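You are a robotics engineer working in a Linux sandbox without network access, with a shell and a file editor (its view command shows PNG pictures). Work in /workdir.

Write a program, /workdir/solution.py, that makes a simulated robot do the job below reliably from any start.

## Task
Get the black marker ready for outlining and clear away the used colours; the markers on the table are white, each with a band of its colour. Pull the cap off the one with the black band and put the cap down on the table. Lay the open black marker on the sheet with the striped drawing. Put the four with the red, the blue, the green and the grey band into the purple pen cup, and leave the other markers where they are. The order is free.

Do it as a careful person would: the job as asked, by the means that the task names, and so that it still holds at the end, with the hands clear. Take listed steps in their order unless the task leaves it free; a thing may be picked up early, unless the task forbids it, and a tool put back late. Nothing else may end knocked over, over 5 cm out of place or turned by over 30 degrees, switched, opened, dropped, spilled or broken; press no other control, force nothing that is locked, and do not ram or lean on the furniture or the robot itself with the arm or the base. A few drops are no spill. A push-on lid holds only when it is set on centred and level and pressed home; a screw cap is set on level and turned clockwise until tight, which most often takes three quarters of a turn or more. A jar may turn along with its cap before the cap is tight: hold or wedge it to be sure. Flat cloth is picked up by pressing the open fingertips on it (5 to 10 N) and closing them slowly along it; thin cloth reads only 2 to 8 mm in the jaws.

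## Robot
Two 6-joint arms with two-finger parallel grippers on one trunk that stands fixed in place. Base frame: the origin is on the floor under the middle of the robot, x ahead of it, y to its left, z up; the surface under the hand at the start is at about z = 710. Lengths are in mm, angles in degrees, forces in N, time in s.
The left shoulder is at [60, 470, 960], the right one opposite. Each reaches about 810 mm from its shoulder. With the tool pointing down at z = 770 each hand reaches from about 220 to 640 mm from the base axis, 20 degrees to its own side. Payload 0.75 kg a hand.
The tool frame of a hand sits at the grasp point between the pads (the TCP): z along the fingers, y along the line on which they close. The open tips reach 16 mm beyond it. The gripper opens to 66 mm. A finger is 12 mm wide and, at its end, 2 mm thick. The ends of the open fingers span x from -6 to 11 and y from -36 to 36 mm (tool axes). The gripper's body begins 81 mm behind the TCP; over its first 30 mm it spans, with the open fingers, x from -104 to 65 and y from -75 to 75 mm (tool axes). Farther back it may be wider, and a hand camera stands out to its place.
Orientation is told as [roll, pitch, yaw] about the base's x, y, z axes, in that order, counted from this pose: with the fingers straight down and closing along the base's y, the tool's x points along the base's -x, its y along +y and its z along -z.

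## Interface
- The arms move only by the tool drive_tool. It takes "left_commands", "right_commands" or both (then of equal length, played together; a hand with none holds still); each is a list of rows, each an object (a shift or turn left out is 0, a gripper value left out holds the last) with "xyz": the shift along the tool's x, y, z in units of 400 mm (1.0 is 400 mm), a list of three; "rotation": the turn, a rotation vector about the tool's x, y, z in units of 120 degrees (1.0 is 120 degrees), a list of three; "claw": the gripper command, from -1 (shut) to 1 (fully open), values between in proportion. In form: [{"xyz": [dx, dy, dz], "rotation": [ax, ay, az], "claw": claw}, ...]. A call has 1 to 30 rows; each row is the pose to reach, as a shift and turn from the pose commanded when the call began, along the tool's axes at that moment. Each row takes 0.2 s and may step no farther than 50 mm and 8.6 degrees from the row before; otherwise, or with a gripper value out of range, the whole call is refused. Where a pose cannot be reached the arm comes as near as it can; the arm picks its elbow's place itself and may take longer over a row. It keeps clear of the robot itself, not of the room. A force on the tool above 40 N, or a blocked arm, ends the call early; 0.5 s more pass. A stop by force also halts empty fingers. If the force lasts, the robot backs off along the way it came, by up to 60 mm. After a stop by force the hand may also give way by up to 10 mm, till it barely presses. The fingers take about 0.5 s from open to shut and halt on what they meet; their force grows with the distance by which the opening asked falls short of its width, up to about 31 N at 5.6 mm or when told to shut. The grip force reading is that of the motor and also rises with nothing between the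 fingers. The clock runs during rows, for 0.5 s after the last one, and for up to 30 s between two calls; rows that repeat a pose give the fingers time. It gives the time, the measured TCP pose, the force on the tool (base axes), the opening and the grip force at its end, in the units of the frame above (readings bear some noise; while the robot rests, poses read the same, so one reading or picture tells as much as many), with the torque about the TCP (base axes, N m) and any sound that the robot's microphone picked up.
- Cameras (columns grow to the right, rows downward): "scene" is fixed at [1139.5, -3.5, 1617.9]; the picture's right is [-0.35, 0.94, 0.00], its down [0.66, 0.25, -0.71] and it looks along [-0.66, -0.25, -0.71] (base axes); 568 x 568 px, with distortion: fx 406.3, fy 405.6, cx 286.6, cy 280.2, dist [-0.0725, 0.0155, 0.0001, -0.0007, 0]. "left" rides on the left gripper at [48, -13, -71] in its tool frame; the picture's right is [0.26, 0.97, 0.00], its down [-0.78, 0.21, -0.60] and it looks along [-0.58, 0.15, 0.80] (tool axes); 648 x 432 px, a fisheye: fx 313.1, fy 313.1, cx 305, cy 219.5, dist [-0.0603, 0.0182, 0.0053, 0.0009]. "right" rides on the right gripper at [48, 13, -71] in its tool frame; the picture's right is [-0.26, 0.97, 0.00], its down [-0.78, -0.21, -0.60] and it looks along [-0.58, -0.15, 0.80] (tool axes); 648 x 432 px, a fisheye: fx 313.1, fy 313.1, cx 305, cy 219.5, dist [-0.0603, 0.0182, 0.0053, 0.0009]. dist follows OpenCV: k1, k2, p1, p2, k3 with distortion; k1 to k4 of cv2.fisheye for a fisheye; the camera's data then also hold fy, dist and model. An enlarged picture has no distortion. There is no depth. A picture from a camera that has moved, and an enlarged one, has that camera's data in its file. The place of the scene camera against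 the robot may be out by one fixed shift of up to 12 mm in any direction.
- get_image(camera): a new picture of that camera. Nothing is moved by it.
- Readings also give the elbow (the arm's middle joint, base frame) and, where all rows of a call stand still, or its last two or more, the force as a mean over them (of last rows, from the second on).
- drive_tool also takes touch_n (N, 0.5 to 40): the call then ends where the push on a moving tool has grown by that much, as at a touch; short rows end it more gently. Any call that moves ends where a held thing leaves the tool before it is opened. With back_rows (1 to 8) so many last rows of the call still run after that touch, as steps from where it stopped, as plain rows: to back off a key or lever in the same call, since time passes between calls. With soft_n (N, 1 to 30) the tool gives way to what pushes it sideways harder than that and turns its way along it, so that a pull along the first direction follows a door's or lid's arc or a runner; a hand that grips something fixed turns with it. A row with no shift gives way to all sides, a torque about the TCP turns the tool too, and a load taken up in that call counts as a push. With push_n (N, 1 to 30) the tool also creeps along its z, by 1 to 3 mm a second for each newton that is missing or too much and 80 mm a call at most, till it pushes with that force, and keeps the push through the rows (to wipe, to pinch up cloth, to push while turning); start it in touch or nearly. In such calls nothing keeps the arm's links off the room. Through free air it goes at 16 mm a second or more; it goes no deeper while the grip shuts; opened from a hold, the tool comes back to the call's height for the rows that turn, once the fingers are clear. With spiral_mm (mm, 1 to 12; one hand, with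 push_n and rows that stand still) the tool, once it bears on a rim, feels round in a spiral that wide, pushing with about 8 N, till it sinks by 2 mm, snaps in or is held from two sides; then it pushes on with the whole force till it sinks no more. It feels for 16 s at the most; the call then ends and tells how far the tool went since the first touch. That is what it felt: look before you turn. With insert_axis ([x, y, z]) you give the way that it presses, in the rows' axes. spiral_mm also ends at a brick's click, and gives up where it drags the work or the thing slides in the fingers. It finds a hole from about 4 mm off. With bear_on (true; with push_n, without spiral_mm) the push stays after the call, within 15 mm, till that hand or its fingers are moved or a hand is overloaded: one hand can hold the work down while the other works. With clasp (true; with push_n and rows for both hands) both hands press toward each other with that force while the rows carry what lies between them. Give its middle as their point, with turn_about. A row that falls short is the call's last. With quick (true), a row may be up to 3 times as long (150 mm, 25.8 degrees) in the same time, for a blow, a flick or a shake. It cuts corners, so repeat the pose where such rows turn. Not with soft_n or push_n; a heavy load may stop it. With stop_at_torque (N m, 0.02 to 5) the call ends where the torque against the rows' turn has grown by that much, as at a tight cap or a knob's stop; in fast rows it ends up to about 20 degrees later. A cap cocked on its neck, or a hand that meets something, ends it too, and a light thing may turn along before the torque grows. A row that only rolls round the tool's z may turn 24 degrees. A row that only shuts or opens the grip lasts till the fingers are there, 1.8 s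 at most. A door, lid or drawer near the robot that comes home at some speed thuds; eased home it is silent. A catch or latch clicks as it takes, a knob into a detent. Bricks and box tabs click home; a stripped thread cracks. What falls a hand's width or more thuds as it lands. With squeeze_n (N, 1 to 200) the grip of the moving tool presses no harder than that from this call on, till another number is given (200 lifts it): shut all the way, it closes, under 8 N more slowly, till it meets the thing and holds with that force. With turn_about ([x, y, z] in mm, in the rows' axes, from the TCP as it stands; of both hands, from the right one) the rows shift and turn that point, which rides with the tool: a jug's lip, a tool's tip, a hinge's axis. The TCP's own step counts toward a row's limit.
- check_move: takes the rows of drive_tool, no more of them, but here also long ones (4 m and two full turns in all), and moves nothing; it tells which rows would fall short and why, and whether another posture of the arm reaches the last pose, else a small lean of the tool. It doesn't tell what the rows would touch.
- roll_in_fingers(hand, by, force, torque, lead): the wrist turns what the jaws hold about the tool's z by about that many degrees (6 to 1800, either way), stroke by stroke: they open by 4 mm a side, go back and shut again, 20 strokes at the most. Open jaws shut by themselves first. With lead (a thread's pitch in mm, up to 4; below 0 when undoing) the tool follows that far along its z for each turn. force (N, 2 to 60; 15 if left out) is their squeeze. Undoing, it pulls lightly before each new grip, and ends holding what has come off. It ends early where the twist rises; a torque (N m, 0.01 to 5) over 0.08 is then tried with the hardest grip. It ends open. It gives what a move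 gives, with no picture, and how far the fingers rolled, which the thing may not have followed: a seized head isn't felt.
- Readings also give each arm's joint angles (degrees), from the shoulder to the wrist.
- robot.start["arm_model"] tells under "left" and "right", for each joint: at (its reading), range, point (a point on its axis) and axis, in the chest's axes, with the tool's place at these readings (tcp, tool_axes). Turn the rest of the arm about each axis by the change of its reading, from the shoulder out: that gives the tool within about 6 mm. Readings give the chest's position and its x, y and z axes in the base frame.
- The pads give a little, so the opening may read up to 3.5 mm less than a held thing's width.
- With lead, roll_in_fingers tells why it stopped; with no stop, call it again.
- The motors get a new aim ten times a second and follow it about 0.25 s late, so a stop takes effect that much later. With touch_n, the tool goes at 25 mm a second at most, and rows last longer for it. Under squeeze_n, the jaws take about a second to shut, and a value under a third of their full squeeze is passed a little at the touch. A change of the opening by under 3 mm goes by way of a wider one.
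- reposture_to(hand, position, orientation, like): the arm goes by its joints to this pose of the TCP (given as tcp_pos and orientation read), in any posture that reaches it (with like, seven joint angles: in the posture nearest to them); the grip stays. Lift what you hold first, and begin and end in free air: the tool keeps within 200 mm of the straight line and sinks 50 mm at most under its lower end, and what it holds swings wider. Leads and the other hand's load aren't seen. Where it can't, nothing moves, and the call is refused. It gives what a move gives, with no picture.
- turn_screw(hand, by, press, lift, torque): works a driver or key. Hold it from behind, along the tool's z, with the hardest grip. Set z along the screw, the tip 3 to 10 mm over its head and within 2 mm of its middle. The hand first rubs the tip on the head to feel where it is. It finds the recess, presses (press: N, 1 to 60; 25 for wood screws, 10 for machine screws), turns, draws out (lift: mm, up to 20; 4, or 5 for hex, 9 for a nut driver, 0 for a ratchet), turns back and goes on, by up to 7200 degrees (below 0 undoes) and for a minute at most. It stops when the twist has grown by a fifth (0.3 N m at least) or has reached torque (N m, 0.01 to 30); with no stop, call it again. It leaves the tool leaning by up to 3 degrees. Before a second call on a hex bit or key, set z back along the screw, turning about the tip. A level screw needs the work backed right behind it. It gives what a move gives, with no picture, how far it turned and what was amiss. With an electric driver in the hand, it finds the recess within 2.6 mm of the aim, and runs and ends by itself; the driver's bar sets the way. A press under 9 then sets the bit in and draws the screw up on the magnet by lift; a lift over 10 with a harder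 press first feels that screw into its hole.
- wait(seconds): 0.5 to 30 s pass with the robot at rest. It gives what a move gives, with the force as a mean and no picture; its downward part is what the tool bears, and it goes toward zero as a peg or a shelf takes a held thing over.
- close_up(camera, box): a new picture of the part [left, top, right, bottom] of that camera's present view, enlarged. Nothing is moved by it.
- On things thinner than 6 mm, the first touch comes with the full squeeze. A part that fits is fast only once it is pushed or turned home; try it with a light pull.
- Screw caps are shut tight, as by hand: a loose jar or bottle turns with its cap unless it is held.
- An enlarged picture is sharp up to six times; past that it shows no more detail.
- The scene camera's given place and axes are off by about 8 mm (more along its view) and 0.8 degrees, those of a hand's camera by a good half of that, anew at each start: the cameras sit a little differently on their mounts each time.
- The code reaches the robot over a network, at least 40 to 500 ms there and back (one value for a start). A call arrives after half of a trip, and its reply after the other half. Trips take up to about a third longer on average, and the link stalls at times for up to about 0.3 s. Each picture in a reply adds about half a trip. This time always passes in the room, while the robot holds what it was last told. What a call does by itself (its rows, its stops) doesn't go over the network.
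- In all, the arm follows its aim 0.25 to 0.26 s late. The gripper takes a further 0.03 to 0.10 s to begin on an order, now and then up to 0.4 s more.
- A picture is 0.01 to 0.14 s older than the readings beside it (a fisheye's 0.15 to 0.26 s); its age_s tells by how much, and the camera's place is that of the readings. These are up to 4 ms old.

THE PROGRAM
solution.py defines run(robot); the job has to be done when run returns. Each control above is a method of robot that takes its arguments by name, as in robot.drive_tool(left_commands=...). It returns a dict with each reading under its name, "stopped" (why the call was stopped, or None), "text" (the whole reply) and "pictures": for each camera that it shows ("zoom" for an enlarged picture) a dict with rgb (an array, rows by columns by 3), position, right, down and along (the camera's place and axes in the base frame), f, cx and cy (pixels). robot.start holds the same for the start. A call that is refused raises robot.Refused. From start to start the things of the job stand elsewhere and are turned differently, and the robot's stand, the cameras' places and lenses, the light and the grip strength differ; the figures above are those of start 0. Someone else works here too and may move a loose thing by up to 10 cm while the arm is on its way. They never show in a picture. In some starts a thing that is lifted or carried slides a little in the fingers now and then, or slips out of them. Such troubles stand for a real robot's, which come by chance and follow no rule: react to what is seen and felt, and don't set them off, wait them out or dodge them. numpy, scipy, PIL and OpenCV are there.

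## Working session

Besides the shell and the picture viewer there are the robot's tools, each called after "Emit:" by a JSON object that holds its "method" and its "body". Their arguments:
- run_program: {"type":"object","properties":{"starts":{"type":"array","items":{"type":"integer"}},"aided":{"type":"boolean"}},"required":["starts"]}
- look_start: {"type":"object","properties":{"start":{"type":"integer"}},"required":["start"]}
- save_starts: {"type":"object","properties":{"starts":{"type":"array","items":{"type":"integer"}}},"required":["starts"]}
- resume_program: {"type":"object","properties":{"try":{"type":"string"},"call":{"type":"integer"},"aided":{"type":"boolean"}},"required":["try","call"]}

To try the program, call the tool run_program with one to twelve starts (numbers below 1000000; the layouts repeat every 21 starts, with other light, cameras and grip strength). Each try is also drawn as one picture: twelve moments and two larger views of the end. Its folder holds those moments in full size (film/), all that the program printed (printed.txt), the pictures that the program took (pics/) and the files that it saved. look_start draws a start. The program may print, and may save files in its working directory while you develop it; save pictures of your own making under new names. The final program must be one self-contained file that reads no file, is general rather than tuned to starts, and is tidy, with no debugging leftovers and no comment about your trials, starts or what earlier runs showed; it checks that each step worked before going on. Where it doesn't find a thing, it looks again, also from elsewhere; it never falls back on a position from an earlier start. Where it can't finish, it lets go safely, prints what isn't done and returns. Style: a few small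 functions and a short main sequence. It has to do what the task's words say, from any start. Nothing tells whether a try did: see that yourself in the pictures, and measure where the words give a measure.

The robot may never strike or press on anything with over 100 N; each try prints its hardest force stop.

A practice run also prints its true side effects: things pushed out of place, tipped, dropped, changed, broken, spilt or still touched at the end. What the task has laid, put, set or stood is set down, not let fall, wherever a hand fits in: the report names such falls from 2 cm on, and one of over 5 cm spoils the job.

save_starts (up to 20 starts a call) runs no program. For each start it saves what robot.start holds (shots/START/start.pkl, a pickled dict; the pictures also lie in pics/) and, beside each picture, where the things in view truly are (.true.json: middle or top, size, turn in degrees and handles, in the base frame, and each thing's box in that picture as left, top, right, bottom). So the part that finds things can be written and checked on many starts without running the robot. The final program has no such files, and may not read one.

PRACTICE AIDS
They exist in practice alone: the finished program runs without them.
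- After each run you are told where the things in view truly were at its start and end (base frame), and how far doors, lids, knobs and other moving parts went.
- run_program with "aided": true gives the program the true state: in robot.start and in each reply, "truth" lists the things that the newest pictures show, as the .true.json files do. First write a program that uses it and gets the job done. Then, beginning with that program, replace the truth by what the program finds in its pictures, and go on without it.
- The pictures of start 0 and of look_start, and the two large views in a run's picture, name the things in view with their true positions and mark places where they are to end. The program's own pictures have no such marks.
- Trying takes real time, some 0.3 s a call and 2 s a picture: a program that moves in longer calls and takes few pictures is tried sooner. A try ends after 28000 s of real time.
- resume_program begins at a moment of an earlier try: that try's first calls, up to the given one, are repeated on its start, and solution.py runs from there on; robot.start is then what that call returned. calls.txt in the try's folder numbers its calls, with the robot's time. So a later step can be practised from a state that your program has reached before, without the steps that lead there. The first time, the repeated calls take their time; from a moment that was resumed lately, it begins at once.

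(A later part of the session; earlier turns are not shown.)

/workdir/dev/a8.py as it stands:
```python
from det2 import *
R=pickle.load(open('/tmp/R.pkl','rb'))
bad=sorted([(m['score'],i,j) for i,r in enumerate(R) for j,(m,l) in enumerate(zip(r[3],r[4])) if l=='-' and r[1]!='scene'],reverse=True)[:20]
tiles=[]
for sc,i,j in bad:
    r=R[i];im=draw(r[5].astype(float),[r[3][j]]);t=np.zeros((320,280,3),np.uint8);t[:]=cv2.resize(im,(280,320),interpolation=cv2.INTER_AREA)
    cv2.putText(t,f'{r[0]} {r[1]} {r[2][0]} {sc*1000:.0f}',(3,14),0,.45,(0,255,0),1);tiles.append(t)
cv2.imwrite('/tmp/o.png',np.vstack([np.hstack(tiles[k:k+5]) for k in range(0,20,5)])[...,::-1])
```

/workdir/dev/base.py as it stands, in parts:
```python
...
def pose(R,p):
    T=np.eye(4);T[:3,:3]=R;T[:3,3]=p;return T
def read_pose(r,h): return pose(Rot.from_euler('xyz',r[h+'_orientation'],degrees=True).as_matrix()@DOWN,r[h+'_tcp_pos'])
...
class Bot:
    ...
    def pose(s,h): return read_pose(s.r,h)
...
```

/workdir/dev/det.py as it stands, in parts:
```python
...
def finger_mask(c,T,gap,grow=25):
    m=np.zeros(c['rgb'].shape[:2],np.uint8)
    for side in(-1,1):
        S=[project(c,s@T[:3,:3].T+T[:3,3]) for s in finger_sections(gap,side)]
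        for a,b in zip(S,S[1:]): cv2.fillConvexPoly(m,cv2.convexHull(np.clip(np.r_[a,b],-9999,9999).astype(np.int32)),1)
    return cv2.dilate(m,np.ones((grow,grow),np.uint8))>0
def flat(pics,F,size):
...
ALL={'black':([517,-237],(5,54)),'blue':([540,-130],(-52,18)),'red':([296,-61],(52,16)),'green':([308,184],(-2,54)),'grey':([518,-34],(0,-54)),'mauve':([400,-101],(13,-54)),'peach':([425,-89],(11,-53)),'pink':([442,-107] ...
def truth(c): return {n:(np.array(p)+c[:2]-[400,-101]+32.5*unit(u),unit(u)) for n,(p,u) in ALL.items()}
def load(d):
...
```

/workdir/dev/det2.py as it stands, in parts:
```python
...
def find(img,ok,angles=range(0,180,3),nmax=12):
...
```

View /tmp/o.png

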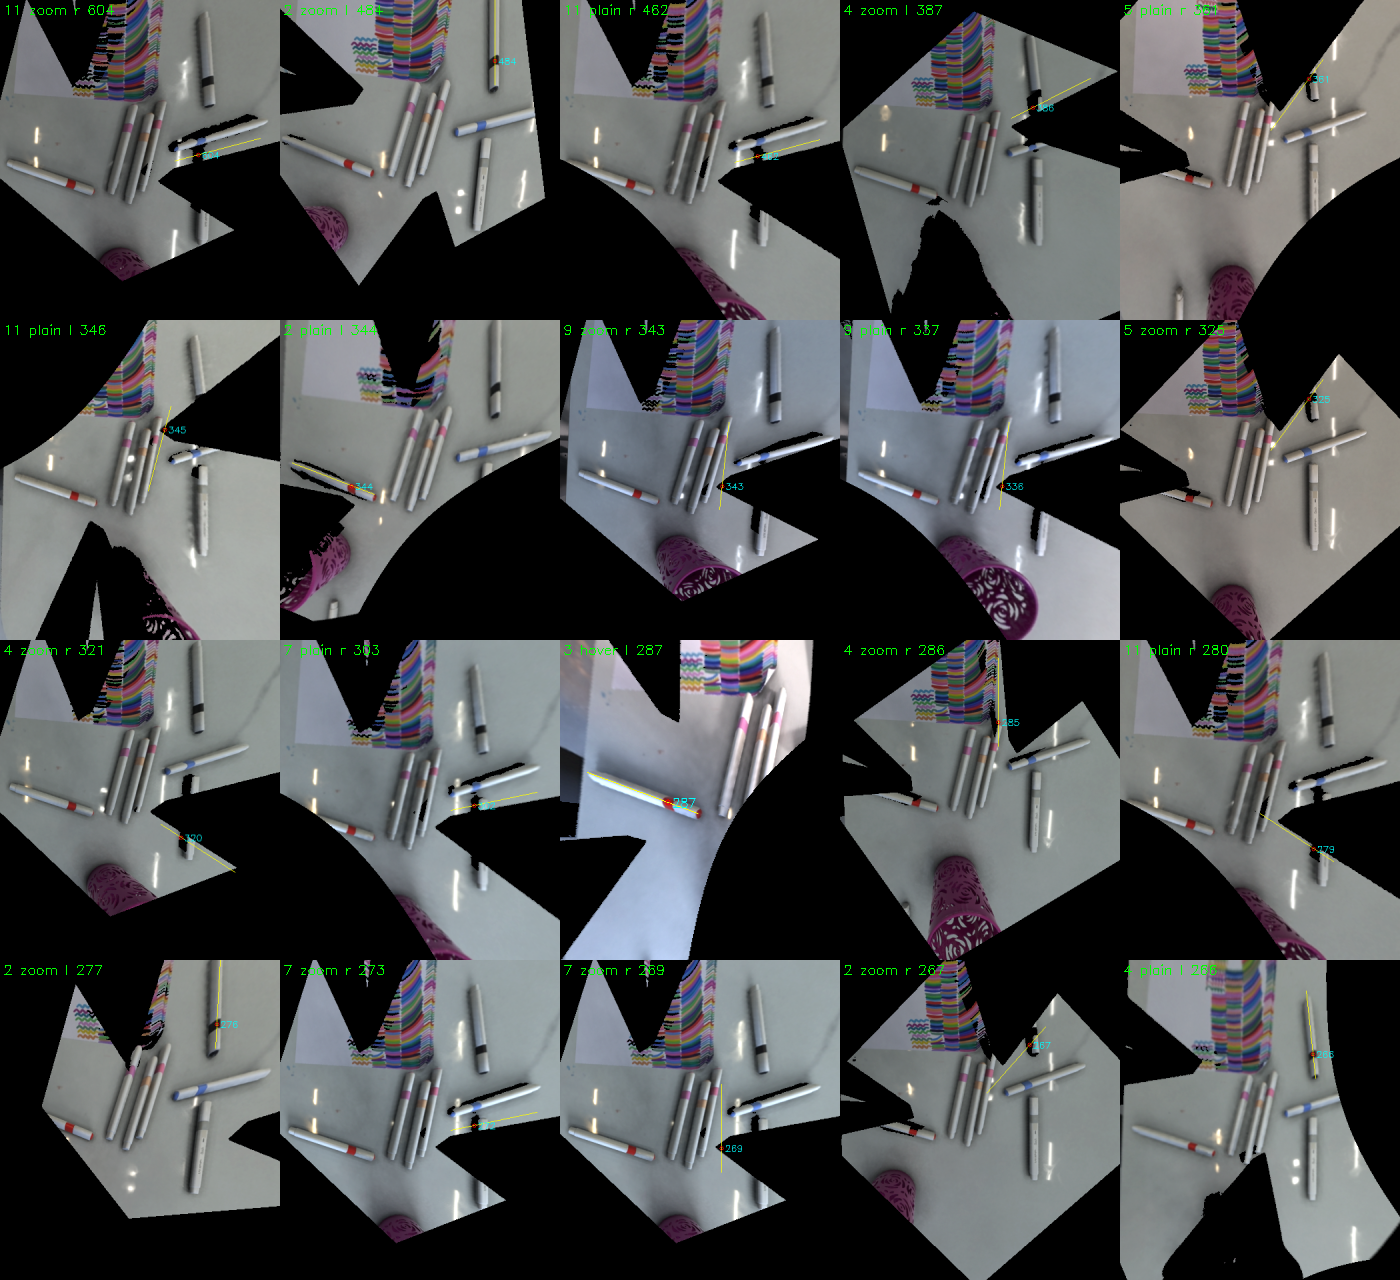

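```bash
cd /workdir/dev; cat a3.py; python3 - <<'E'
from det import *
tiles=[]
for s in (3,7):
    t,scene,hand=load(f'007_start{s}')
    for h,kind,c,r in hand:
        if kind=='hover' and len(tiles)<8:
            im=c['rgb'].copy();m=finger_mask(c,read_pose(r,h),r[h+'_finger_gap'],1)
            cs,_=cv2.findContours(m.astype(np.uint8),0,1);cv2.drawContours(im,cs,-1,(255,255,0),1)
            tiles.append(cv2.resize(im,(486,324)))
cv2.imwrite('/tmp/o.png',np.vstack([np.hstack(tiles[k:k+3]) for k in range(0,6,3)])[...,::-1])
E
```

```text
import sys; sys.path.insert(0,'/workdir/dev')
from base import *
from scipy.optimize import least_squares
np.set_printoptions(suppress=True,precision=1,linewidth=160)
def tips(c,T,gap):
    g=c['rgb'].max(-1).astype(float);out=[]
    for s in(-1,1):
        u,v=project(c,T[:3,:3]@[5,s*(gap/2+1),16]+T[:3,3]).astype(int)
        w=g[v-40:v+40,u-40:u+40]
        m=(w<(np.percentile(w,5)+np.percentile(w,70))/2).astype(np.uint8)
        n,l=cv2.connectedComponents(m);k=np.bincount(l[-3][l[-3]>0]).argmax()
        yy,xx=np.nonzero(l==k);j=np.argmin(yy+s*.3*xx)
        out.append((xx[j]+u-40,yy[j]+v-40))
    return np.array(out,float)
L=[]
for h in('left','right'):
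  A=[]
  for i in range(21):
    s=pickle.load(open(f'shots/{i}/start.pkl','rb'));c=s['pictures'][h];T=read_pose(s,h);gap=s[h+'_finger_gap']
    t=tips(c,T,gap)
    P=np.array([T[:3,:3]@[5,sg*(gap/2+1),16]+T[:3,3] for sg in(-1,1)])
    f=least_squares(lambda x:(project(c,P-T[:3,:3]@x)-t).ravel(),np.zeros(3))
    print(h,i,c['f'],c['cx'],c['cy'],gap,t.ravel(),f.x,f.fun,T[:3,:3].T@(c['position']-T[:3,3]));A.append(f.x)
  print(np.mean(A,0),np.std(A,0))
```

View /tmp/o.png

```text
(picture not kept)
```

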